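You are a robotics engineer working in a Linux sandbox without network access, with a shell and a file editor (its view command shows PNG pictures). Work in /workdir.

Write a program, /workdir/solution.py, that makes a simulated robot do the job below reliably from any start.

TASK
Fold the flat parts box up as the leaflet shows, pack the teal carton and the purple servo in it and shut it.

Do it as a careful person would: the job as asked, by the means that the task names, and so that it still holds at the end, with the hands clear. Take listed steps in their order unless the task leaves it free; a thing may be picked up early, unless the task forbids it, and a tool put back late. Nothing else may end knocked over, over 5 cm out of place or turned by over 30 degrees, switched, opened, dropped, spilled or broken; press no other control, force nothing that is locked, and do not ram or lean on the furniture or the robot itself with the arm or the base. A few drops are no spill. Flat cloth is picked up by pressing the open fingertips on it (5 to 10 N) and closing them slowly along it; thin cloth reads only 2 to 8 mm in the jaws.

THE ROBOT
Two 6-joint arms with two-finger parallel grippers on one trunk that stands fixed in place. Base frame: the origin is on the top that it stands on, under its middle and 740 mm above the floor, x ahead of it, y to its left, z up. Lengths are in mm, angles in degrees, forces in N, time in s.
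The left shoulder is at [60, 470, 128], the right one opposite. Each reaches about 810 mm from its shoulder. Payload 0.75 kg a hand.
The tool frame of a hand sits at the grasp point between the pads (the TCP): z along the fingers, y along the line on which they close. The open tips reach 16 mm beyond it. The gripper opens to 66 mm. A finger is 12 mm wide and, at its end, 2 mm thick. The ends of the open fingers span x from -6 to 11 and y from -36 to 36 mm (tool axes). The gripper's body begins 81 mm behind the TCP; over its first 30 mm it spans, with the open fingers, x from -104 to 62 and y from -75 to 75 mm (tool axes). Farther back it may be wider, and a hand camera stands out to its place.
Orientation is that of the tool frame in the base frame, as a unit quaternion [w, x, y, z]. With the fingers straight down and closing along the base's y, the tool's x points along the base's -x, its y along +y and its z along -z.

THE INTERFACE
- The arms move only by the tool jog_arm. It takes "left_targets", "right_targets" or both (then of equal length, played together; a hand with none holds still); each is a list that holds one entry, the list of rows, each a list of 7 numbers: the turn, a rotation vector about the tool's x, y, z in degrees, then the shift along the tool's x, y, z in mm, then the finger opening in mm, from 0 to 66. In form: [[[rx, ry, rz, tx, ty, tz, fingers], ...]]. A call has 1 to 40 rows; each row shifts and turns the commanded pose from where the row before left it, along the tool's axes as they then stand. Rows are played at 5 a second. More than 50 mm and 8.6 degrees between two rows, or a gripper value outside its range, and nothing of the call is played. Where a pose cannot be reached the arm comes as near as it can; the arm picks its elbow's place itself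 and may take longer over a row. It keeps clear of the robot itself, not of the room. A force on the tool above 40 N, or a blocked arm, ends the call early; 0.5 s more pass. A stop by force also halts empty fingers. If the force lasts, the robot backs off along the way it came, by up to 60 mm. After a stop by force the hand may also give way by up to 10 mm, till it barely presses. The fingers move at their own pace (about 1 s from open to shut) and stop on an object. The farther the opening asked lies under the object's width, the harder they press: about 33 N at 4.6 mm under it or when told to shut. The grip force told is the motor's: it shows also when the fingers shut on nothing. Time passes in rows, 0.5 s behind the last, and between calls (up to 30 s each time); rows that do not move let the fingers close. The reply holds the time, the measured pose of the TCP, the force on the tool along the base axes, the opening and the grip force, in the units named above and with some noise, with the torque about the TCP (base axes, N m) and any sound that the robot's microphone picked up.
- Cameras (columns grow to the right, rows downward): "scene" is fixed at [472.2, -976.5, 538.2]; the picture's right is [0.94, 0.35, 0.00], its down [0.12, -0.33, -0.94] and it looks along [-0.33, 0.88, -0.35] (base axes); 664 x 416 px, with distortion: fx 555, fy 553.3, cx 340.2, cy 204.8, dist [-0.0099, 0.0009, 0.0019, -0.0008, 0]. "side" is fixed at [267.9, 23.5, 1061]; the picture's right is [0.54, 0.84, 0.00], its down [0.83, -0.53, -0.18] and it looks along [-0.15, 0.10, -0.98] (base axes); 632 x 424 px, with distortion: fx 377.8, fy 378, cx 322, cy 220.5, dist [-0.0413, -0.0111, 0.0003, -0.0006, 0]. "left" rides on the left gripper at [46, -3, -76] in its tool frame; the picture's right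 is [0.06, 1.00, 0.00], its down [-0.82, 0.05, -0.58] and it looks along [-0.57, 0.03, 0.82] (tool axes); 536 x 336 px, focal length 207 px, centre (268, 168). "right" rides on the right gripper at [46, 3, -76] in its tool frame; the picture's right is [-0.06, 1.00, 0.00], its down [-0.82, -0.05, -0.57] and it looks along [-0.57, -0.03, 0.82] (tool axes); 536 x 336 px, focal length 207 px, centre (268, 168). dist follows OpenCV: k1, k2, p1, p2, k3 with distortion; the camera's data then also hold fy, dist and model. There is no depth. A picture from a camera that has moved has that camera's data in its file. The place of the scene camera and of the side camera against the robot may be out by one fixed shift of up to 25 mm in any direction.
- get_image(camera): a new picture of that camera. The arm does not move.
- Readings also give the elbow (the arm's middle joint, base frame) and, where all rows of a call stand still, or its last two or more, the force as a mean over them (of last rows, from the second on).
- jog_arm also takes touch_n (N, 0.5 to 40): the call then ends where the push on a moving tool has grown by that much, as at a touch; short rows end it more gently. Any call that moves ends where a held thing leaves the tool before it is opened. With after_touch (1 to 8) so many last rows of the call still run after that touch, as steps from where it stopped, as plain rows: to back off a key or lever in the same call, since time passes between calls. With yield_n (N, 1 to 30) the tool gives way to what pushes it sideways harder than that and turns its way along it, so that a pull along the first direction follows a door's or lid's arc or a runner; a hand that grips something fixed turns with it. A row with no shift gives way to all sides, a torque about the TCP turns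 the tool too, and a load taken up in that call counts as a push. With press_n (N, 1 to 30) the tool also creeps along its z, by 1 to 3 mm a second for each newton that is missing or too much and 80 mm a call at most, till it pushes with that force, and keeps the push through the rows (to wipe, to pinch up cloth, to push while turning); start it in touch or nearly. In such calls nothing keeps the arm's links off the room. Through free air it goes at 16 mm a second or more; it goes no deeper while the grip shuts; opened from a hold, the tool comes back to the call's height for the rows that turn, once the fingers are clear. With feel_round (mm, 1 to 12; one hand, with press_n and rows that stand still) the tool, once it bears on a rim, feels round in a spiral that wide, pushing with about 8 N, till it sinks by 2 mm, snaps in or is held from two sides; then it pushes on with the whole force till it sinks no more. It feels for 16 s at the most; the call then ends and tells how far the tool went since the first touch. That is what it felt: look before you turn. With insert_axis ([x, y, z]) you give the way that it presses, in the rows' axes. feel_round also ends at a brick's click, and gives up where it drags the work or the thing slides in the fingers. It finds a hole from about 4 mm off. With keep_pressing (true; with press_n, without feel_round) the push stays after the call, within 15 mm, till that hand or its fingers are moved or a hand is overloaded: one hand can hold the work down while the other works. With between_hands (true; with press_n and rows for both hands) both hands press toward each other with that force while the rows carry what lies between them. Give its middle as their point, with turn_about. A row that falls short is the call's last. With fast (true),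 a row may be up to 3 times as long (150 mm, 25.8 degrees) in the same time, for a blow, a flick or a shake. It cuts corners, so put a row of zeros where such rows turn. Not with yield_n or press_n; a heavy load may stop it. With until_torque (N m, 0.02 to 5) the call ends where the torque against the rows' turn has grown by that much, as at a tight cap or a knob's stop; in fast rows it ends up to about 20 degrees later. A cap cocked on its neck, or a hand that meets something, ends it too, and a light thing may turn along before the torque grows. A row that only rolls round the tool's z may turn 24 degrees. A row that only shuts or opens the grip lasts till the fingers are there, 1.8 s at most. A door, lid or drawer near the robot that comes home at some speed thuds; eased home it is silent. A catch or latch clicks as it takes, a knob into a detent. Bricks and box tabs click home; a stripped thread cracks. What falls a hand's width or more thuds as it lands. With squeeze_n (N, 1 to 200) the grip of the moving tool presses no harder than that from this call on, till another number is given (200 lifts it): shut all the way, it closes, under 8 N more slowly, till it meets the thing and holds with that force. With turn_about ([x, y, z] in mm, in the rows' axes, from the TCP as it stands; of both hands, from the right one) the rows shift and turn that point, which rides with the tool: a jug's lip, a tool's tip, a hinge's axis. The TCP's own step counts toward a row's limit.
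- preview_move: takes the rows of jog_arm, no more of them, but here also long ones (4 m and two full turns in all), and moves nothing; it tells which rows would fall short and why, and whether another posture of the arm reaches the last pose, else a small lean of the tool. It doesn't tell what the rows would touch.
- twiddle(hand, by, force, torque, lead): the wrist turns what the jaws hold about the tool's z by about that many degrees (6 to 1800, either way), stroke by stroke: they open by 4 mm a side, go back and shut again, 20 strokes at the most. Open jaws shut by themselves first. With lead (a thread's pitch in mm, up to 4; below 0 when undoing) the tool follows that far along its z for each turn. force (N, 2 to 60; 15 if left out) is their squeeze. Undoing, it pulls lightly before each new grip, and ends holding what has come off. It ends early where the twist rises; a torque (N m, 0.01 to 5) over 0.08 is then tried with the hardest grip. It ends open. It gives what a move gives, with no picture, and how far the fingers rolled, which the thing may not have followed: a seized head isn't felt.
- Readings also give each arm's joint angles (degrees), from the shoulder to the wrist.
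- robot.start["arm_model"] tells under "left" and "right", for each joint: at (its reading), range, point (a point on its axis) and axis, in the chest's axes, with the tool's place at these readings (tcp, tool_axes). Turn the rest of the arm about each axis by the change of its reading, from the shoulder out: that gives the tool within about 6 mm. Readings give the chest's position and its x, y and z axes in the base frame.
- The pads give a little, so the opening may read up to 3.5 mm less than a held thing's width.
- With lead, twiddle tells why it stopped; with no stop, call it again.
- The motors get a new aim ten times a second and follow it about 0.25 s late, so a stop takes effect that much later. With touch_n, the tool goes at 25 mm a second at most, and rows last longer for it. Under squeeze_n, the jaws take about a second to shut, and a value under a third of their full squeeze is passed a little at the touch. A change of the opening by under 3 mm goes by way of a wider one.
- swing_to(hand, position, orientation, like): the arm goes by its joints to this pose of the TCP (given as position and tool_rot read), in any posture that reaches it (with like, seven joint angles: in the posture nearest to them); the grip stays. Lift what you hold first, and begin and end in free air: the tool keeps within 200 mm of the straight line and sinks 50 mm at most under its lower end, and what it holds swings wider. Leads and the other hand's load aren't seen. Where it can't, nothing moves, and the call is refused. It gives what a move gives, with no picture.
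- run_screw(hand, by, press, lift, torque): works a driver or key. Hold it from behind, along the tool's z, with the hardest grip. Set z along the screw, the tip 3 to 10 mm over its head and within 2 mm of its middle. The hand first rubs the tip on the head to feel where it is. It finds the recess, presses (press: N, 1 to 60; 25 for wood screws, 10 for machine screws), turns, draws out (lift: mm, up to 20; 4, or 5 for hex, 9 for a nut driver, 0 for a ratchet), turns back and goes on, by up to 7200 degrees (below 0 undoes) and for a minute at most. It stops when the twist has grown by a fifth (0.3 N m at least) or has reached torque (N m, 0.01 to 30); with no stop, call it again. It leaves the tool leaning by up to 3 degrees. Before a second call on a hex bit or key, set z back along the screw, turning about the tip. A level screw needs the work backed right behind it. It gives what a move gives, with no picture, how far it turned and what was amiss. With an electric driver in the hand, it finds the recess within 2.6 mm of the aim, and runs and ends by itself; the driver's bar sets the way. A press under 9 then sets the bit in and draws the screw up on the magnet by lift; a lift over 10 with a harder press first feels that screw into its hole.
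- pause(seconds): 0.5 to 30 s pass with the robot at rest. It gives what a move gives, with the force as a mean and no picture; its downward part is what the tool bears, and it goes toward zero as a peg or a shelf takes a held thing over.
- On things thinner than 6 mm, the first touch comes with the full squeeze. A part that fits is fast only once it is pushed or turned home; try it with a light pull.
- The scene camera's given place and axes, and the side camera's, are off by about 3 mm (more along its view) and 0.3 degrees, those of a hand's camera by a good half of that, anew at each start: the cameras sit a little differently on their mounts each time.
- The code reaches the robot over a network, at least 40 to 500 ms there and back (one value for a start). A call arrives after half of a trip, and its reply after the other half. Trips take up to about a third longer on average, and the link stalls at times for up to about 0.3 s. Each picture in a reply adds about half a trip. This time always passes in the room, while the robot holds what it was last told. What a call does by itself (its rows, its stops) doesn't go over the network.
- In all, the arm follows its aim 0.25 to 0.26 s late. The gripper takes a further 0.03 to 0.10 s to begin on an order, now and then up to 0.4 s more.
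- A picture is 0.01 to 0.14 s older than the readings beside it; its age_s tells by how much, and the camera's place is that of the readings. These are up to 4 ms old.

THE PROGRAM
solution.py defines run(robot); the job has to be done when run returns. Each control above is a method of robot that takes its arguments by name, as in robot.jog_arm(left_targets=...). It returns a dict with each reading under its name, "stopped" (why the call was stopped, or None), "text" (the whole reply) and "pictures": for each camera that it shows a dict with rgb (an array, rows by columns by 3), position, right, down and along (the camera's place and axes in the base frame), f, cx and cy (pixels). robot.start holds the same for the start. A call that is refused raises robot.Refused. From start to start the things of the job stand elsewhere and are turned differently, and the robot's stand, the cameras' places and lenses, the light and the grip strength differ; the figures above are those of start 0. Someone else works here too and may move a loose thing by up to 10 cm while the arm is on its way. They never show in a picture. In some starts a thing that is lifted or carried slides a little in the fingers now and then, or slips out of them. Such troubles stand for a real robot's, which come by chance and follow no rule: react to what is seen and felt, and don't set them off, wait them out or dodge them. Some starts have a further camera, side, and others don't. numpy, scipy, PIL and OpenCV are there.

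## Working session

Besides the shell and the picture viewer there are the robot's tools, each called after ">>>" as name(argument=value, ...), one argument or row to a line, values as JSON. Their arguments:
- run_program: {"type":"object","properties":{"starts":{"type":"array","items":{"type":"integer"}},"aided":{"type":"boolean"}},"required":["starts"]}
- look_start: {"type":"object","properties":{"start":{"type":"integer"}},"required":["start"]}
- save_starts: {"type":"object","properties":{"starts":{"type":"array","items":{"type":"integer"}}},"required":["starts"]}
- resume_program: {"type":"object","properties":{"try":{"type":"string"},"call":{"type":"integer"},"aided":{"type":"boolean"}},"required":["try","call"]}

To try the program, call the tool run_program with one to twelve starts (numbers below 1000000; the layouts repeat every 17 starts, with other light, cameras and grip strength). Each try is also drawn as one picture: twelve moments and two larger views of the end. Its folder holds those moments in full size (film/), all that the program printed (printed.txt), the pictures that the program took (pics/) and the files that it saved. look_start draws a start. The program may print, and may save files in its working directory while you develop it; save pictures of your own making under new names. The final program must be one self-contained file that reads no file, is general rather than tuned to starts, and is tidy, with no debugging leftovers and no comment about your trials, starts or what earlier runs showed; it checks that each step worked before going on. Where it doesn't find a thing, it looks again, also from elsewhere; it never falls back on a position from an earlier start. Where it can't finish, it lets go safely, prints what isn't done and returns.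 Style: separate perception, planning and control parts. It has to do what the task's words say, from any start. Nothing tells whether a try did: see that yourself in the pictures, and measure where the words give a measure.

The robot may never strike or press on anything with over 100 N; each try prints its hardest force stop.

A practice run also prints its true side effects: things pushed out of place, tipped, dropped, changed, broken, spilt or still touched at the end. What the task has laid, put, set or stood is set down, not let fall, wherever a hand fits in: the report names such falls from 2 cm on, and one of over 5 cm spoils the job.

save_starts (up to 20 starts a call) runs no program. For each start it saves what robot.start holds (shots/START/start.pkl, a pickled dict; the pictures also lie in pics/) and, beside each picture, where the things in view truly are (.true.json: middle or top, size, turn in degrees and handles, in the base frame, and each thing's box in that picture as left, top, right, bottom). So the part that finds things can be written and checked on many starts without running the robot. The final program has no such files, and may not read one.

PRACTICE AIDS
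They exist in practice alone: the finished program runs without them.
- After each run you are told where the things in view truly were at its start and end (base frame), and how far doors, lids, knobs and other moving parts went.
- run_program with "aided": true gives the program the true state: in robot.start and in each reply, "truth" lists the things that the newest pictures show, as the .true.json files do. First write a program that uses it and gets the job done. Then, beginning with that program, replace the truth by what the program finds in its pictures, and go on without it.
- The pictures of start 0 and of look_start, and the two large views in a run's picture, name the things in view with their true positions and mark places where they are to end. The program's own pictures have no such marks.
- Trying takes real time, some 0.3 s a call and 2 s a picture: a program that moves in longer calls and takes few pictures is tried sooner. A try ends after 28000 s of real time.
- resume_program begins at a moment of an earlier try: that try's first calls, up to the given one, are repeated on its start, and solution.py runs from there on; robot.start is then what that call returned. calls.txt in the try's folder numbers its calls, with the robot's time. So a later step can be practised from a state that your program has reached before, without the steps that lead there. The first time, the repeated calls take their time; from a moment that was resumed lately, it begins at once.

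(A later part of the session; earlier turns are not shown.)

```bash
cd /workdir && cat src/r_fold.py
```

```text
HOLD = vec(4, -68, 0)  # where the far hand holds the floor down
OPEN_WALLS = [(10, 3), (42, 4), (62, 5), (52, 26), (56, 48), (35, 68)]  # the upper creases, sprung back


class Folding(Bench):
    """Sides, ears and front wall: the steps that make a tray of the blank. Creases spring
    back, so each is bent well past its place."""

    def hold_front(self):
        """Bring the blank to the work place and hold its floor down with the far hand."""
        arms, station = self.arms, self.station(145, 188)
        if self.far in arms.pressing:
            arms.lift(self.near)
            if self.is_off_its_spot():
                self.release_front()
        if self.far not in arms.pressing:
            self.slide_box(station, HOLD)
            self.park(self.near)
            self.hold(self.far, *HOLD[:2], self.axes(self.far, 0, -28), opening=46, newtons=7)
        self.square(station)
        self.drag(self.far, station, tolerance=18)
        arms.keep_pressing(self.far, 25, 0)

    def release_front(self):
        """Lift the far hand, righting it on the way so that its wrist stays bent."""
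        self.arms.lift(self.far, 40)
        self.tracker.loosen_box(10, 2)
        self.arms.move(self.far, [self.at((0, -95, 85), self.axes(self.far, 0, -18), 46),
                                  self.view(self.far, 0, -170, 115, -14)(), STILL], step=25, free=True)

    def is_off_its_spot(self):
        return norm((self.tip(self.far) - HOLD)[:2]) > 20

    def hold_has_slipped(self):
        station = self.station(145, 188)
        return (self.far not in self.arms.pressing or self.is_off_its_spot() or abs(self.askew(station)) > 9
                or norm((station.origin - self.tracker.box().origin)[:2]) > 40)

    def pick_up_edge(self, beside, inward):
        """Give a flat panel a first bend: a fingertip on the table bears against its edge
        and rises slowly, so that the pad takes it along. Tells how high it got."""
        hand, arms, bearing = self.near, self.arms, 18
        inward = self.tracker.box().axes @ inward
        arms.settle(hand, beside)
        arms.press(hand, 4, [STILL] * 8)
        table, away = arms.tool(hand).origin[2], arms.shifted(hand, Z * 30 - inward * 2)
        arms.move(hand, [arms.shifted(hand, Z * 2), arms.shifted(hand, inward * (bearing + 14) + Z * 2), STILL], step=4)
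        reached, lag = 0.0, bearing
        for _ in range(24):
            push = np.clip(0.7 + 0.4 * (bearing - lag), 0.7, 2.5)
            arms.move(hand, [arms.shifted(hand, inward * push + Z * 3)], step=2)
            lag = (arms.goal(hand).origin - arms.tool(hand).origin) @ inward
            if lag < bearing / 4:
                break
            reached = arms.tool(hand).origin[2] - table
            if reached > 27:
                arms.wait(1)
                break
        arms.move(hand, [away, STILL], step=15, free=True)
        self.tracker.loosen_box(7, 2)
        return reached

    def swing(self, s, peak):
        """Push a side on round its crease. The pad sticks to the card, so each short step
        sets out from where the fingertip really is."""
        hand, arms = self.near, self.arms

        def polar():
            x, _, z = self.tip(hand, s * X) - (s * SIDE_X, 0, BOARD / 2)
            return np.hypot(x, z), heading((s * x, z)) % 360

        def onward(angle):
            return self.tracker.box().axes @ (Z * cos(angle) - s * X * sin(angle))

        for _ in range(10):
            (radius, angle), push = polar(), norm(arms.force(hand))
            if angle > peak - 2 or push > 35:
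                break
            step = min(radius * np.radians(peak - angle), np.interp(push, (18, 32), (8, 3)))
            lead = np.clip((arms.goal(hand).origin - arms.tool(hand).origin) @ onward(angle), 0, 22)
            goal = arms.tool(hand).origin + arms.eased(hand, onward(angle + 5)) * (lead + step)
            if not arms.move(hand, [Pose(Frame(arms.goal(hand).axes, goal))], step=5):
                break
        log('   swung', ii(polar()), ii(arms.force(hand)))

    def fold_side(self, s, attempt):
        hand, arms, tracker, name = self.near, self.arms, self.tracker, ("side", s)
        waiting = self.view(hand, s * 110, 50)

        def finger(x, z, lean=7, opening=OPEN, lean_y=0):
            return self.at((s * x, -30, z), self.axes(hand, s * lean, lean_y), opening, s * X)

        def on_side(angle, lean, opening):
            x, z = SIDE_X + 46 * cos(angle) + 1.5 * sin(angle), 1.5 + 46 * sin(angle)
            return finger(x, z, lean, opening, np.interp(angle, (70, 120), (0, 16)))

        def come_beside():
            if self.hold_has_slipped():
                self.hold_front()
            arms.travel(hand, waiting(), height=100)
            self.hover(hand, lambda: finger(SIDE_EDGE + 6, 30), height=100)

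        if tracker.angle(name) > 35:
            self.hover(hand, lambda: finger(SIDE_EDGE - 14, 90, 12), height=100)
            arms.settle(hand, finger(SIDE_EDGE - 14, 34, 20), tolerance=4)
        else:
            come_beside()
            for _ in range(5):
                if tracker.angle(name) >= 6.5:
                    break
                if self.hold_has_slipped():
                    come_beside()
                reached = self.pick_up_edge(finger(SIDE_EDGE + 6, 7), -s * X)
                tracker.expect(name, max(0.0, 0.9 * reached - 15), 1.5)
                self.look(hand)
            arms.move(hand, [finger(SIDE_EDGE + 6, 1), finger(137, 3, 12), finger(130, 16, 16),
                             finger(123, 32, 20), finger(113, 44, 20)], step=4, turn_step=2)
            tracker.loosen_box(4, 1)
            tracker.doubt(name, -2, 100, 55)
            if self.measure(hand, name) < 20:
                arms.lift(hand, 100)
                return False
        arms.follow(hand, [on_side(78, 20, 56), on_side(98, 22, 42), on_side(122, 26, 26)], most=(8, 8, 12))
        self.swing(s, min(162, 150 + 5 * attempt))
        self.dev(hand)
        arms.wait(12)
        arms.move(hand, [on_side(135, 24, 26), on_side(110, 24, 26), on_side(88, 20, 26),
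                         finger(101, 75, 15, 26), finger(104, 100, 10, OPEN), STILL], step=15)
        tracker.loosen_box(3, 1)
        tracker.doubt(name, -2, 110, 90)
        for t in (-1, 1):
            tracker.expect(("ear", s, t), -25, 12)
        angle = self.measure(hand, name, [self.view(hand, s * 130, 50), self.view(hand, s * 20, 50)])
        for t in (-1, 1):
            tracker.doubt(("ear", s, t), -55, 5, np.interp(angle, (78, 88, 96), (0, -15, -45)))
        arms.travel(hand, waiting(), height=100)
        self.look(hand)
        return angle > 83 - attempt

    def fold_sides(self):
        self.insist(self.near, "the blank is not at the work place", lambda _: self.hold_front() or True)
        for s in (-1, 1):
            self.insist(self.near, "a side does not stand", self.fold_side, s, attempts=5)

    def behind_ear(self, s, t, angle, z=None, frame=None):
        """One fingertip behind an ear at this angle. It works low, so that the side stays up."""
        gap = 1.5 + 6 * abs(sin(angle)) + 4 * max(0, -cos(angle))
        x = 96 - 46 * sin(angle) + gap * cos(angle)
        y = EAR_Y + 46 * cos(angle) + gap * sin(angle)
        z = z or np.interp(angle, (-20, 0, 30, 60, 90, 120, 150), (16, 18, 22, 25, 25, 22, 18))
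        lean_x = np.interp(angle, (-50, 20, 45, 90, 150), (12 if t > 0 else 0, 10, 10, 0, -8))
        lean_y = np.interp(angle, (0, 40, 90, 130), (-4, 5, 5, 0)) if t > 0 else -22
        roll = s * t * np.interp(angle, (60, 120), (0, 25))
        return self.at((s * x, t * y, z), self.axes(self.near if t > 0 else self.far, s * lean_x, lean_y, roll),
                       np.interp(angle, (10, 50), (OPEN, 36)), s * X, frame)

    def fold_ear(self, s, t, attempt):
        hand, arms, tracker = self.near if t > 0 else self.far, self.arms, self.tracker
        name, peak = ("ear", s, t), (152 if t > 0 else 158) + 5 * min(attempt, 2)

        def finger(angle, z=None):
            return self.behind_ear(s, t, angle, z)

        self.hover(hand, lambda: Pose(finger(tracker.angle(name) - 20, 85).frame, OPEN), height=90)
        start = tracker.angle(name) - 20
        arms.move(hand, [finger(start, 80), finger(start, None if t > 0 else 24), STILL], step=20)
        if t < 0:
            arms.settle(hand, finger(start), tolerance=4)
        if not arms.is_near(hand, finger(start).frame, 18):
            raise Snag("the finger does not get behind the ear")
        arms.move(hand, [finger(a) for a in np.arange(start, peak, 10)] + [finger(peak)] + [STILL] * 10, step=10)
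        self.dev(hand)
        arms.move(hand, [finger(a) for a in (130, 110, 90, 70)]
                  + [finger(70, 70), Pose(finger(70, 100).frame, OPEN), STILL], step=20)
        tracker.loosen_box(3, 1)
        tracker.expect(("side", s), tracker.angle(("side", s)) - 2, 4)
        tracker.doubt(name, -2, 120, 80)
        lean = min(0, 22 * t)
        return self.measure(hand, name, [self.view(hand, s * 40, t * 98, 100, lean),
                                         self.view(hand, s * 90, t * 60, 100, lean)]) > 76 - 3 * attempt

    def fold_back_ears(self):
        self.drag(self.far, self.station(160, 175))
        for s in (-1, 1):
            self.insist(self.near, "a back ear is not turned in", self.fold_ear, s, 1, attempts=4)

    def fold_front_ears(self):
        hand = self.near
        self.park(hand)
        self.release_front()
        self.hold(hand, 0, 50, self.across(hand), opening=40, newtons=14)
        for s in (int(self.lane), -int(self.lane)):
            self.insist(self.far, "a front ear is not turned in", self.fold_front_ear, s, attempts=4)

    def fold_front_ear(self, s, attempt):
        """Bring the box far enough from the mast for the far hand to get behind the ear."""
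        box, start = self.tracker.box(), self.tracker.angle(("ear", s, -1)) - 20
        for x in range(160, 211, 10):
            station = self.station(x, 208)
            tight = Frame(box.axes, station.origin - vec(1, self.lane, 0) * (8 + 3 * attempt))
            if self.arms.reaches(self.far, [self.behind_ear(s, -1, start, 85, tight)]
                                 + [self.behind_ear(s, -1, start + more, None, tight) for more in (0, 15, 30)]):
                break
        log('   station', x)
        self.drag(self.near, station)
        return self.fold_ear(s, -1, attempt)

    def on_side_wall(self, z, opening, x=SIDE_X, frame=None):
        """The near hand's grip on the side that faces the mast."""
        return self.at((-self.lane * x, 30, z), self.axes(self.near, 0, 10), opening, frame=frame)

    def grip_side(self, attempt):
        hand, arms, tracker = self.near, self.arms, self.tracker

        def over(z, opening):
            return self.on_side_wall(z, opening, SIDE_X + 35 * cos(tracker.angle(("side", -self.lane))))

        arms.lift(hand, 95)
        tracker.loosen_box(8, 2)
        self.hover(hand, lambda: over(95, OPEN), height=95)
        arms.settle(hand, over(70, 54))
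        arms.follow(hand, [over(24, 54)], step=15)
        arms.move(hand, [Pose(None, 0), STILL])
        self.dev(hand)
        if not 1 < arms.opening(hand) < 8 or self.tip(hand)[2] > 40:
            raise Snag("the fingers missed the side")
        tracker.state[:3] += tracker.box().axes @ X * (self.tip(hand)[0] + self.lane * SIDE_X)
        tracker.expect(("side", -self.lane), 90, 2)
        self.grip_height = self.tip(hand)[2]
        return True

    def carry_box(self, station):
        """Move the box by its gripped side."""
        poses = [self.on_side_wall(self.grip_height + up, 0, frame=station) for up in (3, 2)]
        self.arms.follow(self.near, poses, step=15)
        self.arms.move(self.near, [self.arms.shifted(self.near, -8 * Z), STILL], step=4)
        log('   carried', ii(self.arms.force(self.near)))
        self.tracker.place_box(*station.origin[:2], heading(station.axes[:, 0]), 6, 3)

    def raise_front_wall(self, attempt):
        """The near hand lifts the box, so that a far fingertip gets under the inner wall's
        edge. That finger curls the inner wall and pushes the front wall up."""
        hand, arms, tracker = self.far, self.arms, self.tracker

        def finger(y, z, lean=26):
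            return self.at((0, y, z), self.across(hand, -lean), OPEN, -Y)

        def under_wall(front, curl):
            return finger(*self.on_panel("inner", (0, 19 - INNER_EDGE, 0), front=front, top=curl / 2, inner=curl / 2)[1:])

        self.carry_box(self.station(160, 190))
        self.hover(hand, lambda: finger(-190, 90, 10), height=90)
        self.hover(hand, lambda: finger(-INNER_EDGE - 14, 45), height=60)
        arms.settle(hand, finger(-INNER_EDGE - 14, 8), tolerance=3)
        arms.move(self.near, [arms.shifted(self.near, Z * 42), STILL], step=10)
        arms.follow(hand, [finger(4 - INNER_EDGE, 4), finger(12 + 2 * attempt - INNER_EDGE, 4)])
        arms.move(self.near, [arms.shifted(self.near, -Z * 42), STILL], step=10)
        arms.move(hand, [finger(14 - INNER_EDGE, 10), under_wall(0, 35), under_wall(3, 52), under_wall(10, 64)], step=4)
        self.dev(hand)
        arms.move(hand, [under_wall(a, 66) for a in (20, 30, 40, 50, 60, 70, 77)] + [STILL] * 10, step=6)
        self.dev(hand)
        arms.move(hand, [under_wall(70, 50), finger(-150, 100, 20), finger(-160, 130, 20), STILL], step=20)
        tracker.loosen_box(4, 2)
        tracker.expect("top", 7, 6)
        tracker.expect("inner", 3, 4)
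        tracker.doubt("front", -2, 95, 45)
        return self.measure(hand, "front", [self.view(hand, 0, -150, 140, -10)]) > 30

    def fold_front(self):
        self.arms.travel(self.far, self.at((0, -190, 130), self.across(self.far, -10), OPEN))
        self.insist(self.near, "the box cannot be taken by its side", self.grip_side)
        self.insist(self.far, "the front wall does not rise", self.raise_front_wall, attempts=4)

    def set_side(self, s, attempt):
        """Creases stick: a side that was pushed out stays up again once it is pushed back."""
        hand, arms = self.far, self.arms

        def finger(x, z, opening=50):
            return self.at((s * x, -35, z), self.axes(hand, s * 8, -20), opening, s * X)

        self.hover(hand, lambda: finger(120, 95, OPEN), height=95)
        arms.move(hand, [finger(120, 80), finger(120, 44)], step=20)
        arms.settle(hand, finger(118, 42), tolerance=4)
        arms.move(hand, [finger(81, 46), STILL, STILL, finger(116, 42), finger(120, 95, OPEN)], step=8)
        self.tracker.expect(("side", s), 89, 3)
        return True

    def advance(self):
        self.arms.travel(self.far, self.at((0, -215, 130), self.across(self.far, -20), OPEN))
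        self.carry_box(self.station(160, 125))
        self.insist(self.far, "a side does not stand", self.set_side, int(self.lane))

    def astride(self, y, z, lean, opening=56):
        """The far hand's inner fingertip at this point, with the outer one behind it."""
        return self.at((0, y, z), self.across(self.far, -lean), opening, Y)

    def on_inner_wall(self, slope):
        """Astride the double wall, with the inner wall at this angle from the front wall."""
        y, z = -76 + 37 * sin(slope), 61 - 37 * cos(slope)
        return self.astride(y, z, np.interp(slope, (35, 100, 180), (8, 21, 25)),
                            np.interp(slope, (35, 90, 105, 112), (38, 57, 57, OPEN)))

    def measure_open_wall(self, folds):
        """Find how the front wall stands while it is open; `folds` are guesses for its upper creases."""
        self.arms.travel(self.far, self.at((0, -165, 132), self.across(self.far, -25), OPEN), height=135)
        self.tracker.choose(self.arms.shot(self.far),
                            [{"front": (front, 3), "top": (top, 5), "inner": (inner, 2 + inner / 10)}
                             for front in (37, 44, 51) for top, inner in folds])

    def tip_inner_wall(self):
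        """Right the front wall and turn the inner wall down into the tray."""
        hand, arms, tracker = self.far, self.arms, self.tracker

        def by_edge(back, up, opening):
            _, y, z = self.on_panel("inner", (0, -INNER_EDGE - 4, 0))
            return self.astride(y - back, z + up, 30, opening)

        def behind_wall(angle):
            return self.astride(-WALL_Y - 92 * cos(angle), 92 * sin(angle), 30, 16 if angle < 65 else 50)

        def on_front(angle, out=0, up=0):
            _, y, z = self.on_panel("front", (0, -WALL_Y - 46, 0), front=angle)
            return self.at((0, y - out, z + up), self.across(hand, -30), OPEN, -Y)

        if tracker.angle("top") + tracker.angle("inner") < 70:
            self.hover(hand, lambda: by_edge(10, 30, OPEN), height=135)
            arms.settle(hand, by_edge(18, 10, 16), tolerance=4)
            arms.follow(hand, [by_edge(16, -12, 16), by_edge(8, -26, 16)]
                        + [behind_wall(a) for a in np.linspace(min(tracker.angle("front") + 8, 70), 75, 3)]
                        + [self.on_inner_wall(slope) for slope in (190, 160, 130, 112, 105)])
            down = [self.astride(-39, 56, 17, 53)] + [self.on_inner_wall(slope) for slope in (62, 48, 36)]
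        else:
            self.hover(hand, lambda: on_front(tracker.angle("front"), 22, 60), height=135)
            arms.settle(hand, on_front(tracker.angle("front"), 18, 14), tolerance=4)
            arms.follow(hand, [on_front(tracker.angle("front"), 14, 0)]
                        + [on_front(a) for a in np.linspace(tracker.angle("front"), 90, 4)]
                        + [self.astride(-31, 70, 22, 50), self.astride(-39, 58, 15, 42)])
            down = [self.astride(*place) for place in ((-43, 48, 12, 39), (-47, 39, 10, 36), (-52, 31, 8, 36))]
        self.dev(hand)
        arms.follow(hand, down, most=(8, 10, 24))
        self.dev(hand)

    def pinch_double_wall(self, z):
        """Squeeze the two walls together. Rocking the hand lifts the tabs over the floor."""
        hand, arms = self.far, self.arms

        def pinch(lean, opening=0, gap=None):
            y = -WALL_Y - BOARD / 2 + (gap or arms.opening(hand)) / 2
            return self.at((0, y, z), self.across(hand, -lean), opening)

        arms.move(hand, [pinch(0, gap, gap) for gap in (30, 26, 22, 18)] + [pinch(0, 0, 14), STILL])
        self.dev(hand)
        for leans in ((5, 10, -3), (9, -4)):
            for lean in leans:
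                arms.move(hand, [pinch(lean), STILL], turn_step=3)
                self.dev(hand)
            if arms.clicks:
                break
        return 5 < arms.opening(hand) < 11.5

    def close_double_wall(self):
        hand, arms = self.far, self.arms
        for z in (20, 5):
            arms.follow(hand, [self.astride(-53, z + 8, 3, 38)] + [self.astride(-53, z, 0, 38)] * 2, most=(8, 6, 30))
            self.dev(hand)
            if self.tip(hand)[2] > 40:
                return False
            if self.pinch_double_wall(self.tip(hand)[2]):
                arms.move(hand, [STILL, Pose(None, 0), STILL], squeeze_n=5)
                self.dev(hand)
                arms.relax(hand)
                arms.move(hand, [Pose(None, 30)], squeeze_n=200)
                return True
        return False

    def wall_is_shut(self, likely):
        """Look whether the double wall has stayed shut or has sprung open again."""
        tracker = self.tracker
        tracker.loosen_box(5, 2)
        tracker.covered = [("ear", s, -1) for s in (-1, 1)]
        self.arms.travel(self.far, self.view(self.far, 0, -75, 125, -8)(), height=125)
        shut = [{"front": (90, 1), "top": (80, 1), "inner": (100, 1)}] if likely else []
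        sprung = [{"front": (46, 4), "top": (top, 7), "inner": (inner, 9)} for top, inner in OPEN_WALLS]
        tracker.choose(self.arms.shot(self.far), shut + sprung)
        return tracker.angle("front") > 80

    def seat_tabs(self):
        """Press on the wall's top until both tabs have clicked into the floor."""
        hand, arms = self.far, self.arms
        for x in (0, 22, -22):
            if arms.clicks >= 2:
                break
            self.hover(hand, self.view(hand, x, -75, 110, -8), height=110)
            arms.settle(hand, self.view(hand, x, -75, 70, -8)(), tolerance=4)
            for newtons in (8, 16, 22):
                if arms.clicks < 2:
                    arms.press(hand, newtons, [STILL] * 8, arms.downward(hand))
            self.dev(hand)
            arms.lift(hand, 130)
        return arms.clicks >= 2

    def roll_inner_wall(self, attempt):
        if self.tracker.angle("front") < 80:
            self.measure_open_wall(OPEN_WALLS if attempt else OPEN_WALLS[:1])
        self.tip_inner_wall()
        closed = self.close_double_wall()
        self.arms.move(self.far, [Pose(None, 46), STILL])
        self.arms.lift(self.far, 125, OPEN)
        return self.wall_is_shut(closed) and self.seat_tabs()

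    def tuck_inner_wall(self):
        self.arms.clicks = 0
        self.insist(self.far, "the tabs of the inner wall are not home", self.roll_inner_wall, attempts=4)
```

```bash
cd /workdir && cat src/m_control.py src/t_job.py
```

```text
# ======================================================================================
# Control
# ======================================================================================

# A true tool frame in the base frame and a finger opening; None keeps the one before.
Pose = namedtuple("Pose", "frame opening", defaults=(None, None))
STILL = Pose()
WRIST, REACH = 200.0, 588.0  # from the wrist to the TCP, and at most to the shoulder


class Arms:
    """Moves the hands to true poses, allowing for the errors that the tracker has seen."""

    def __init__(self, robot, tracker, reading):
        self.robot, self.tracker, self.reading = robot, tracker, reading
        self.aim = {hand: tool_frame(reading, hand) for hand in HANDS}
        self.asked = {hand: OPEN for hand in HANDS}
        self.last_shot = dict(self.aim)
        self.mount_errors = {hand: [] for hand in HANDS}
        self.pressing = {}
        self.clicks = 0
        self.shoulder = {hand: vec(*robot.start["arm_model"][hand]["point"][1]) + reading["chest position"]
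                         for hand in HANDS}

    def tool(self, hand):
        return self.tracker.true_tool(hand, tool_frame(self.reading, hand))

    def goal(self, hand):
        return self.tracker.true_tool(hand, self.aim[hand])

    def opening(self, hand):
        return self.reading[hand + "_gripper_width"]

    def force(self, hand):
        return vec(*self.reading[hand + "_ft_force"])

    def roll(self, hand, frame):
        """How far the wrist is rolled from its middle, where the camera faces the shoulder."""
        home = self.shoulder[hand] - frame(vec(0, 0, -WRIST))
        return wrap(heading(frame.axes[:, 0]) - heading(home))

    def raised(self, hand, frame, height):
        """The frame at this height, or as high as the arm reaches there."""
        wrist = frame(vec(0, 0, -WRIST)) - self.shoulder[hand]
        spare = np.sqrt(max(0.0, REACH ** 2 - wrist[:2] @ wrist[:2])) - wrist[2]
        return Frame(frame.axes, frame.origin + Z * min(height - frame.origin[2], max(spare, 0.0)))

    def rows(self, hand, poses, step, turn_step):
        """Rows that lead through the poses, and the aim and opening at their end."""
        here, opening, rows = self.aim[hand], self.asked[hand], []
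        for pose in poses:
            there = here if pose.frame is None else self.tracker.read_tool(hand, pose.frame)
            wanted = opening if pose.opening is None else float(np.clip(pose.opening, 0, OPEN))
            shift, twist = there.origin - here.origin, rotation_vector(here.axes.T @ there.axes)
            count = int(max(1, np.ceil(norm(shift) / step), np.ceil(norm(twist) / turn_step)))
            for i in range(count):
                axes = here.axes @ turn(twist * i / count)
                rows.append([*map(float, twist / count), *map(float, shift @ axes / count), wanted])
            here, opening = there, wanted
        return rows, here, opening

    def move(self, hand, poses, step=40.0, turn_step=8.0, free=False, **options):
        """Play the poses; tells whether the hand was neither stopped nor held short."""
        rows, aim, self.asked[hand] = self.rows(hand, poses, step, turn_step)
        for first in range(0, len(rows), 40):
            self.reading = self.robot.jog_arm(**{hand + "_targets": [rows[first:first + 40]]},
                                              **options)
            self.clicks += str(self.reading.get("heard")).count("click")
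            if self.reading["stopped"] or "out of reach" in self.reading["text"]:
                self.aim[hand] = tool_frame(self.reading, hand)
                for other in set(self.pressing) - {hand} if self.reading["stopped"] else ():
                    self.press_anew(other)
                return False
        lag = tool_frame(self.reading, hand).origin - aim.origin
        if "press_n" in options:
            axis = aim.axes @ options["insert_axis"]
            aim = Frame(aim.axes, aim.origin + axis * (lag @ axis + 4))
        elif free:
            aim = Frame(aim.axes, aim.origin + 0.4 * lag)
        self.aim[hand] = aim
        return True

    def reaches(self, hand, poses):
        rows = self.rows(hand, poses, 150, 30)[0]
        return "fall short" not in self.robot.preview_move(**{hand + "_targets": [rows]})["text"]

    def is_near(self, hand, frame, distance=25.0):
        offset = frame.relative(self.tool(hand))
        return norm(offset.origin) < distance and norm(rotation_vector(offset.axes)) < 12

    def travel(self, hand, pose, height=130.0):
        """Up, across and down to a pose, rolling the wrist the way that it has room for."""
        there = pose.frame
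        if there(Z * TIP)[2] < 22:
            raise Snag(f"the {hand} hand would hit the table")
        for _ in range(2):
            here, top = self.goal(hand), max(height, there.origin[2])
            path = [Pose(self.raised(hand, here, top))] if here.origin[2] < top - 5 else []
            rolled = self.roll(hand, there) - self.roll(hand, here)
            if abs(rolled) > 130:
                halfway = Frame(turn(rolled / 2 * Z) @ here.axes, (here.origin + there.origin) / 2)
                path.append(Pose(self.raised(hand, halfway, top)))
            path += [Pose(self.raised(hand, there, top), pose.opening), pose, STILL]
            if self.move(hand, path, step=48, free=True) or self.is_near(hand, there, 15):
                return
            if "can't take that pose" in self.reading["text"] or abs(self.reading[hand + "_joint angles"][4]) > 100:
                self.unwind(hand, self.raised(hand, there, top))
            elif "stretched" in self.reading["text"]:
                self.move(hand, [self.shifted(hand, 40 * self.homeward(hand))], step=20)
            elif norm((self.tool(hand).origin - self.shoulder[hand])[:2]) < 170:
                self.move(hand, [self.shifted(hand, 15 * Z - 30 * self.homeward(hand))])
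        raise Snag(f"the {hand} hand could not get to its place")

    def unwind(self, hand, frame):
        """Go to a frame by the joints, back into the arm's usual posture."""
        read = self.tracker.read_tool(hand, frame)
        x, y, z, w = map(float, Rotation.from_matrix(read.axes).as_quat())
        like = list(self.reading[hand + "_joint angles"])
        like[4:] = 0.0, 60.0, 0.0
        try:
            self.reading = self.robot.swing_to(hand=hand, position=list(map(float, read.origin)),
                                               orientation=[w, x, y, z], like=like)
        except self.robot.Refused:
            return
        self.aim[hand] = tool_frame(self.reading, hand) if self.reading["stopped"] else read

    def lift(self, hand, height=130.0, opening=None):
        self.pressing.pop(hand, None)
        here = self.goal(hand)
        rise = max(0.0, self.raised(hand, here, height).origin[2] - here.origin[2])
        self.move(hand, [self.shifted(hand, Z * min(rise, 20)), self.shifted(hand, Z * rise, opening)],
                  step=25, free=True)

    def settle(self, hand, pose, tolerance=2.5):
        """Go to a pose in free air and take out what the soft joints leave of the way."""
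        done = self.move(hand, [pose], step=25)
        for _ in range(2):
            lag = self.tool(hand).origin - pose.frame.origin
            if not done or norm(lag) < tolerance:
                break
            self.aim[hand] = Frame(self.aim[hand].axes, self.aim[hand].origin + 0.8 * lag)
            done = self.move(hand, [pose])
        if not done and not self.is_near(hand, pose.frame, 10):
            raise Snag(f"the {hand} hand was held up on its way")

    def follow(self, hand, poses, most=(12, 12, 32), gain=0.7, step=6.0):
        """Go through the poses one by one, leading the soft arm by what it has lagged."""
        lead, most = self.goal(hand).origin - self.tool(hand).origin, vec(*most)
        for pose in poses:
            led = Frame(pose.frame.axes, pose.frame.origin + lead.clip(-most, most))
            done = self.move(hand, [Pose(led, pose.opening)], step=step, turn_step=4)
            lead = (lead.clip(-most, most) + gain * (pose.frame.origin - self.tool(hand).origin)) * done

    def relax(self, hand):
        """Command the place where the hand is, so that it stops pushing."""
        self.move(hand, [Pose(Frame(self.goal(hand).axes, self.tool(hand).origin))], step=15)

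    def press(self, hand, newtons, poses, direction=-Z, **options):
        axis = self.goal(hand).axes.T @ unit(direction)
        return self.move(hand, poses, press_n=newtons, insert_axis=list(map(float, axis)), **options)

    def homeward(self, hand):
        return unit((self.shoulder[hand] - self.tool(hand).origin) * [1, 1, 0])

    def eased(self, hand, direction):
        """A push downward also shoves the tip away from the shoulder; this one does not."""
        return direction + 0.25 * max(0.0, -direction[2]) * self.homeward(hand)

    def downward(self, hand):
        return self.eased(hand, -Z)

    def keep_pressing(self, hand, newtons, rows):
        """Press down and stay so; the push is renewed when the other hand's stop ends it."""
        self.pressing.pop(hand, None)
        if rows:
            self.press(hand, 7, [STILL] * rows, self.downward(hand))
        self.press(hand, newtons / 2, [STILL] * 2, self.downward(hand), keep_pressing=True)
        for _ in range(3):
            if not self.press(hand, newtons, [STILL] * 4, self.downward(hand), keep_pressing=True):
                newtons *= 0.75
            elif self.force(hand)[2] > 0.9 * newtons:
                break
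        log('   holds', hand, newtons, ii(self.force(hand)))
        self.pressing[hand] = newtons

    def press_anew(self, hand):
        """A stop has ended the hand's push and left it sagging: right it and press again."""
        axes, newtons = self.goal(hand).axes, self.pressing.pop(hand)
        self.aim[hand] = tool_frame(self.reading, hand)
        self.press(hand, 7, [Pose(Frame(axes, self.tool(hand).origin)), STILL, STILL], self.downward(hand))
        self.keep_pressing(hand, newtons, 0)

    def slide(self, hand, shift):
        """Draw pressing fingertips over the table, leading the soft arm until they are there."""
        def level(v):
            return v * [1, 1, 0]

        def press_towards(step):
            self.press(hand, 6, [self.shifted(hand, step), STILL], self.downward(hand), step=9)

        goal = self.tool(hand)(Z * TIP) + shift
        press_towards(level(self.tool(hand).origin - self.goal(hand).origin) + shift + 6 * unit(shift))
        for _ in range(4):
            rest = level(goal - self.tool(hand)(Z * TIP))
            if norm(rest) < 3.5:
                break
            press_towards(unit(rest) * min(norm(rest) + 2, 12))
        log('   slid', ii(shift[:2]), 'rest', ii(rest[:2]), 'lead', ii(self.goal(hand).origin - self.tool(hand).origin), ii(self.force(hand)))
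        press_towards(0.8 * level(self.tool(hand).origin - self.goal(hand).origin))
        return shift - level(goal - self.tool(hand)(Z * TIP))

    def shifted(self, hand, shift, opening=None):
        goal = self.goal(hand)
        return Pose(Frame(goal.axes, goal.origin + shift), opening)

    def wait(self, seconds):
        self.reading = self.robot.pause(seconds=seconds)

    def shot(self, hand):
        now, before = tool_frame(self.reading, hand), self.last_shot[hand]
        self.tracker.loosen_hand(hand, norm(now.origin - before.origin),
                                 norm(rotation_vector(now.axes.T @ before.axes)))
        self.last_shot[hand] = now
        picture = self.robot.get_image(camera=hand)["pictures"][hand]
        return Shot(hand, picture, self.reading, self.mount_errors[hand])




class Job(Packing, Folding, Closing):
    def steps(self):
        return [("find the box and the two items", self.survey),
                ("clear the work place", self.clear_work_place),
                ("fold the sides up", self.fold_sides),
                ("turn the back ears in", self.fold_back_ears),
                ("turn the front ears in", self.fold_front_ears),
                ("raise the front wall", self.fold_front),
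                ("square the sides", self.advance),
                ("click the inner wall home", self.tuck_inner_wall),
                ("crease the back wall", self.tip_tray),
                ("raise the lid", self.raise_back_wall),
                ("fold the lid's wings", self.fold_wings),
                ("pack the carton and the servo", self.pack),
                ("fold the lid's flap", self.bend_flap),
                ("lower the lid", self.lower_lid),
                ("tuck the flap in", self.tuck_flap),
                ("shut the lid", self.shut_lid)]

    def withdraw(self):
        """Set down what is held, let go and get both hands clear."""
        if self.carried:
            self.set_down()
        for hand in HANDS:
            if self.arms.asked[hand] == 0:
                self.arms.move(hand, [Pose(None, self.arms.opening(hand) + 25), STILL])
            self.arms.lift(hand, max(170, self.arms.tool(hand).origin[2] + 40))


def run(robot):
    job = Job(robot, robot.start)
    steps = job.steps()
    for number, (title, step) in enumerate(steps):
        try:
            step()
        except (Unfinished, robot.Refused) as trouble:
            job.withdraw()
            print(f"Stopped: {trouble}. Not done:", "; ".join(title for title, _ in steps[number:]))
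            return
        print(f"{job.arms.reading['time']:4.0f} s  done: {title}")
```

```bash
cd /workdir && sed -n 150,464p src/c_tracker.py
```

```text
        self.state[index] = value
        self.covariance[index, :] = self.covariance[:, index] = 0
        self.covariance[index, index] = np.square(spread)

    def expect(self, name, angle, spread):
        self.assume([self.FOLDS + NAMES.index(name)], angle, spread)
        self.votes.pop(name, None)

    def doubt(self, name, low, high, likely):
        """A fold has been worked on: its angle is open until the pictures agree on one."""
        angles = np.arange(low, high + 0.1, 1.5)
        self.expect(name, likely, 0.05)
        self.votes[name] = (angles, -np.abs(angles - likely) / 60)

    @contextmanager
    def ignoring(self, name):
        """Leave a panel, and what hangs on it, out of the matching for a while."""
        self.covered.append(name)
        try:
            yield
        finally:
            self.covered.remove(name)

    def place_box(self, x, y, yaw, spread, yaw_spread):
        self.assume([0, 1, 5], (x, y, yaw), (spread, spread, yaw_spread))

    def loosen(self, index, spread):
        self.covariance[index, index] += np.square(spread)

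    def loosen_box(self, spread, yaw_spread):
        self.loosen([0, 1, 5], (spread, spread, yaw_spread))

    def loosen_folds(self, spread):
        folded = self.FOLDS + np.flatnonzero(np.abs(self.state[self.FOLDS:]) > 10)
        self.loosen(folded, spread)

    def loosen_hand(self, hand, shift, turned):
        """A hand's error wanders about zero as the hand moves."""
        index, usual = self.ERROR[hand], self.HAND_ERROR
        change = np.repeat([2 + 0.008 * shift + 0.02 * turned, 0.5 + 0.012 * turned], 3)
        kept = np.sqrt(1 - np.minimum(change / usual, 0.9) ** 2)
        self.state[index] *= kept
        self.covariance[index, :] *= kept[:, None]
        self.covariance[:, index] *= kept
        self.loosen(index, usual * np.sqrt(1 - kept ** 2))

    # ---- matching

    def lines(self, shot, state, pieces):
        """The chosen edge pieces in the box frame, and the camera there."""
        frames = panel_frames(state[self.FOLDS:])
        camera = self.box(state).relative(self.camera(shot, state))
        panel = EDGES.panel[pieces]
        axes = np.array([frame.axes for frame in frames.values()])[panel]
        origins = np.array([frame.origin for frame in frames.values()])[panel]
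        middle, span, outward = (np.einsum("nij,nj->ni", axes, column[pieces])
                                 for column in EDGES[:3])
        middle += origins
        sight, face = camera.origin - middle, axes[:, :, 2]
        on_face = EDGES.crease[pieces] | ((sight * outward).sum(1) < 0)
        middle += face * (np.sign((sight * face).sum(1)) * on_face * BOARD / 2)[:, None]
        return middle, span, outward, camera, frames

    def match(self, shot, state, pieces, reach):
        """How much the picture looks like each piece, at offsets across it (in pixels)."""
        middle, span, outward, camera, frames = self.lines(shot, state, pieces)
        pixels = shot.project(camera.inside(middle))
        along = shot.project(camera.inside(middle + span / 2)) - shot.project(
            camera.inside(middle - span / 2))
        length = np.linalg.norm(along, axis=1)
        normals = along[:, ::-1] * [1, -1] / (length[:, None] + 1e-9)
        gain = ((shot.project(camera.inside(middle + outward)) - pixels) * normals).sum(1)
        normals *= np.where(gain < 0, -1, 1)[:, None]
        depth = camera.inside(middle)[:, 2]
        size = vec(*shot.rgb.shape[1::-1])
        keep = (depth > 30) & (length > 2) & (np.abs(pixels - size / 2) < size / 2 + reach).all(1)
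        keep[keep] = ~hidden_by_panels(middle[keep], camera.origin, frames)
        if not keep.any():
            return None
        pieces, pixels, normals, along = pieces[keep], pixels[keep], normals[keep], along[keep]
        scale = shot.focal / depth[keep]

        offsets = np.arange(-reach - 7, reach + 7.1, 0.5)
        taps = np.linspace(-0.45, 0.45, 7)
        values = shot.sample(shot.layers, pixels[:, None, None]
                             + normals[:, None, None] * offsets[:, None, None]
                             + along[:, None, None] * taps[:, None])
        usable = minimum_filter1d(values[..., 2].min(2), 11, axis=1) > 0.5
        light, grey, _, warm = np.moveaxis(values.mean(2), -1, 0)

        def derivative(profile, width, order):
            centred = profile - profile.mean(1, keepdims=True)
            return gaussian_filter1d(centred, 2 * width, 1, order, truncate=5) * (2 * width) ** order

        thin, wide = derivative(light, 1.1, 2), derivative(light, 2.2, 2)
        step = np.abs(derivative(light, 1.2, 1))
        close = (scale > 1.2)[:, None]
        groove = np.where(close, wide, derivative(light, 1.4, 2)) - 0.35 * step
        lying = ((middle[keep, 2] < 5) & (np.abs(outward[keep, 2]) < 0.2))[:, None]
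        folded = (np.abs(state[self.FOLDS + EDGES.panel[pieces]]) > 20)[:, None]
        crease = np.where(folded, np.maximum(groove / 0.025, step / 0.05), groove / 0.012)
        flat_cut = np.maximum(-derivative(grey, 1.2, 1) / 0.015, (thin - 0.35 * step) / 0.04)
        raised_cut = np.maximum(np.where(close, wide, thin) / 0.06, step / 0.09)
        strength = np.where(EDGES.crease[pieces, None], crease,
                            np.where(lying, flat_cut, raised_cut))
        on_card = np.maximum(np.roll(warm, 8, 1), np.roll(warm, -8, 1)) > 0.5
        strength = np.tanh(strength).clip(0) * on_card * usable
        return Match(pieces, middle[keep], pixels, normals, scale, offsets, strength, usable)

    def jacobian(self, shot, state, found):
        """By how many pixels each piece moves across itself with each entry of the state."""
        box, camera = self.box(state), self.camera(shot, state)
        points = box(found.points)
        local = camera.inside(points)
        slope = np.column_stack([found.normals, -(found.normals * local[:, :2]).sum(1) / local[:, 2]])
        slope = slope * found.scale[:, None] @ camera.axes.T

        def turning(pivot):
            return np.radians(np.cross(points - pivot, slope))

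        jacobian = np.zeros((len(points), len(state)))
        jacobian[:, self.BOX] = np.column_stack([slope, turning(box.origin) @ box.axes])
        wrist = self.true_tool(shot.hand, shot.tool, state).origin
        jacobian[:, self.ERROR[shot.hand]] = -np.column_stack([slope, turning(wrist)])
        frames = panel_frames(state[self.FOLDS:])
        for index, (name, panel) in enumerate(PANELS.items()):
            frame = box.carry(frames[name])
            rate = turning(frame(panel.outward * panel.hinge + Z * BOARD / 2)) @ frame.axes @ np.cross(panel.outward, Z)
            jacobian[:, self.FOLDS + index] = rate * np.isin(EDGES.panel[found.pieces], family(name))
        return jacobian.clip(-40, 40)

    def search(self, shot, prior, covariance, pieces):
        """Cross-entropy search over the poses and the less certain folds, coarse to fine."""
        folds = self.FOLDS + np.flatnonzero(np.diag(covariance)[self.FOLDS:] > 4.5)
        index = np.r_[self.BOX, self.ERROR[shot.hand], folds]
        covariance = covariance[np.ix_(index, index)]
        information, state = np.linalg.inv(covariance), prior.copy()
        for reach, share in ((32, 1.5), (20, 0.4), (10, 0.08), (5, 0.01)):
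            found = self.match(shot, state, pieces, reach)
            if found is None:
                break
            jacobian = self.jacobian(shot, state, found)[:, index]
            expected = np.median(np.sqrt(((jacobian @ covariance) * jacobian).sum(1) * share))
            mean, spread = np.zeros(len(index)), covariance * share
            rows = np.arange(len(jacobian))
            evidence = found.strength - 0.15 * found.usable
            for k in range(7):
                width = max(0.5, min(expected / 3, reach / 7) * 0.75 ** k)
                smooth = gaussian_filter1d(evidence, 2 * width, 1) * np.sqrt(width + 0.5)
                trials = mean + self.random.standard_normal((1200, len(index))) @ np.linalg.cholesky(spread).T
                trials[0] = mean
                columns = np.rint((trials @ jacobian.T - found.offsets[0]) * 2).astype(int)
                away = trials + (state - prior)[index]
                scores = smooth[rows, columns.clip(0, len(found.offsets) - 1)].sum(1)
                scores -= 0.25 * ((away @ information) * away).sum(1)
                best = trials[np.argsort(-scores)[:60]]
                mean, spread = best.mean(0), np.cov(best.T) * 1.3 + covariance * 1e-5
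            state[index] += mean
        return state

    def sweep(self, shot, centre, reach, yaws, count):
        """Slide the whole model over the table; the best few places as (x, y, yaw)."""
        middle, span, _, eye, frames = self.lines(shot, self.state, self.settled_pieces())
        seen = np.flatnonzero(~hidden_by_panels(middle, eye.origin, frames))[::2]
        ends = np.stack([middle[seen] - span[seen] / 2, middle[seen] + span[seen] / 2])
        camera, maps = self.camera(shot), shot.line_maps(4)
        offsets = np.arange(-reach, reach + 1, 7.0)
        places = np.array([(x, y, 0) for x in offsets for y in offsets]) + centre
        origins = camera.inside(places).astype(np.float32)[:, None, None]
        scores = []
        for yaw in yaws:
            local = origins + (ends @ turn(yaw * Z).T @ camera.axes).astype(np.float32)
            a, b = np.moveaxis(shot.project(local), 1, 0)
            way = np.rint(np.arctan2(*(b - a).T[::-1]).T * 8 / np.pi).astype(int) % 8
            column, row = np.moveaxis(((a + b) / 2 + 1).clip(0, vec(*maps.shape[:0:-1]) - 1).astype(int), -1, 0)
            scores.append((maps[way, row, column] * (local[:, 0, :, 2] > 30)).sum(1))
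        scores, best = np.array(scores), []
        for _ in range(count):
            turned, place = np.unravel_index(scores.argmax(), scores.shape)
            best.append((*places[place, :2], yaws[turned]))
            close = np.linalg.norm(places - places[place], axis=1) < 22
            scores[np.outer(np.abs(yaws - yaws[turned]) < 13, close)] = -np.inf
        return best

    @staticmethod
    def peaks(found, slack=0.0):
        """For each piece: the offset and strength of its best match nearby, and if it shows."""
        tolerance = (1.0 + 1.2 * found.scale + slack)[:, None]
        weighted = found.strength * np.exp(-0.5 * (found.offsets / tolerance) ** 2)
        columns = weighted.argmax(1)
        return found.offsets[columns], weighted.max(1), found.usable[:, len(found.offsets) // 2]

    def evidence(self, shot, state, pieces, known=None):
        """Points for the pieces that show and against those that should. Pieces that fall
        on a line which the `known` ones already explain count for nothing."""
        found = self.match(shot, state, pieces, 4)
        if found is None:
            return 0.0, 0
        _, strength, shows = self.peaks(found)
        if known is not None:
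            gap = found.pixels[:, None] - known.pixels
            shows = shows & ~((np.abs((gap * known.normals).sum(2)) < 2 + known.scale)
                              & (np.linalg.norm(gap, axis=2) < 9 * known.scale)
                              & (np.abs(found.normals @ known.normals.T) > 0.95)).any(1)
        return float((strength - 0.42)[shows].sum()), int(shows.sum())

    def pieces_of(self, names):
        """Which pieces move when these panels turn."""
        moving = np.zeros(len(EDGES.panel), bool)
        for name in names:
            members = family(name)
            moving |= np.isin(EDGES.panel, members) & ~(EDGES.crease & (EDGES.panel == members[0]))
        return moving

    def settled_pieces(self):
        """The pieces whose place in the box is known."""
        return np.flatnonzero(~self.pieces_of([*self.votes, *self.covered]))

    def fold_evidence(self, shot, name, angles):
        """How well a panel's edges match the picture at each of these fold angles."""
        open_children = [other for other in self.votes if NAMES.index(other) in family(name)[1:]]
        pieces = np.flatnonzero(self.pieces_of([name]) & ~self.pieces_of(open_children))
        known = self.match(shot, self.state, self.settled_pieces(), 4)
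        trial, scores = self.state.copy(), []
        for angle in angles:
            trial[self.FOLDS + NAMES.index(name)] = angle
            scores.append(self.evidence(shot, trial, pieces, known)[0])
        return np.array(scores)

    def vote(self, shot):
        """Add a picture's say on the doubted folds, and close those that it makes clear."""
        for name in [name for name in NAMES if name in self.votes]:
            angles, votes = self.votes[name]
            votes += self.fold_evidence(shot, name, angles)
            best = angles[np.argmax(gaussian_filter1d(votes, 1.0))]
            self.state[self.FOLDS + NAMES.index(name)] = best
            rival = votes[np.abs(angles - best) > 10].max(initial=0.0)
            self.margins[name] = votes.max() - rival
            if self.margins[name] > 4:
                self.expect(name, best, 2)

    def refine(self, shot, prior, covariance, state, pieces):
        """Iterated Kalman correction from the pieces that match."""
        narrowed = covariance
        for slack in (2.0, 1.0, 0.0):
            found = self.match(shot, state, pieces, 6)
            if found is None:
                break
            offsets, strength, _ = self.peaks(found, slack)
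            good = strength > 0.35
            if good.sum() < 6:
                break
            jacobian = self.jacobian(shot, state, found)[good]
            noise = np.diag(((0.8 + 1.2 * found.scale[good]) / strength[good]) ** 2)
            cross = covariance @ jacobian.T
            gain = np.linalg.solve(jacobian @ cross + noise, cross.T).T
            state = prior + gain @ (offsets[good] + jacobian @ (state - prior))
            narrowed = covariance - gain @ cross.T
        return state, (narrowed + narrowed.T) / 2

    def fit(self, shot, spread, place=None):
        """The best explanation of a picture, with the box this much less certain, or at
        another place. The filter stays as it is."""
        prior, covariance, index = self.state.copy(), self.covariance.copy(), [0, 1, 5]
        if place is not None:
            prior[index], covariance[index, :], covariance[:, index] = place, 0, 0
        covariance[index, index] += np.square([spread, spread, spread / 4])
        pieces = self.settled_pieces()
        state = self.search(shot, prior, covariance, pieces)
        state, covariance = self.refine(shot, prior, covariance, state, pieces)
        return Fit(*self.evidence(shot, state, pieces), state, covariance)

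    def fit_anywhere(self, shot, centre, reach, yaws, count=3):
        fits = [self.fit(shot, 6, place) for place in self.sweep(shot, centre, reach, yaws, count)]
        return max(fits, key=lambda fit: fit.score)

    def adopt(self, shot, fit):
        self.state, self.covariance = fit.state, fit.covariance
        pieces = self.settled_pieces()
        score, count = self.evidence(shot, self.state, pieces[self.pieces_of(["lid"])[pieces]])
        self.lid_agreement = score / max(count, 1)
        self.vote(shot)

    def choose(self, shot, guesses, enough=1.0):
        """Adopt the guess, a dict of fold angles and their spreads, that fits a picture best.
        The first guess is taken at once if its score for each piece is enough."""
        state, covariance, fits = self.state, self.covariance, []
        for guess in guesses:
            self.state, self.covariance = state.copy(), covariance.copy()
            for name, (angle, spread) in guess.items():
                self.expect(name, angle, spread)
            fits.append(max((self.fit(shot, spread) for spread in (1, 6)), key=lambda fit: fit.score))
            if fits[0].score > enough * fits[0].count:
                break
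        log('   choose', [(ii(fit[:2]), ii([fit.state[18 + NAMES.index(n)] for n in guess])) for fit in sorted(fits, key=lambda f: .2 * f.count - f.score)[:3]])
        self.adopt(shot, max(fits, key=lambda fit: fit.score - 0.2 * fit.count))

    def correct(self, shot, loose):
        """Take in a picture; tells whether the box was recognised in it. A loose box is
        also sought farther off, in case it has been moved."""
        best = self.fit(shot, 1)
        for spread in (6, 16):
            if best.count < 20 or best.score < 0.36 * best.count:
                other = self.fit(shot, spread)
                best = other if other.score > best.score + 2 else best
        if loose and (best.count < 60 or best.score < 0.36 * best.count):
            other = self.fit_anywhere(shot, self.box().origin, 112, self.state[5] + np.arange(-24, 25, 4))
            if other.score > max(15, 1.15 * best.score + 4, 0.25 * other.count):
                best = other
        self.quality = best[:2]  # dev
        self.agreement = best.score / max(best.count, 1)
        if best.count < 15 or best.score < 0.17 * best.count:
            return False
        self.adopt(shot, best)
        return True
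```

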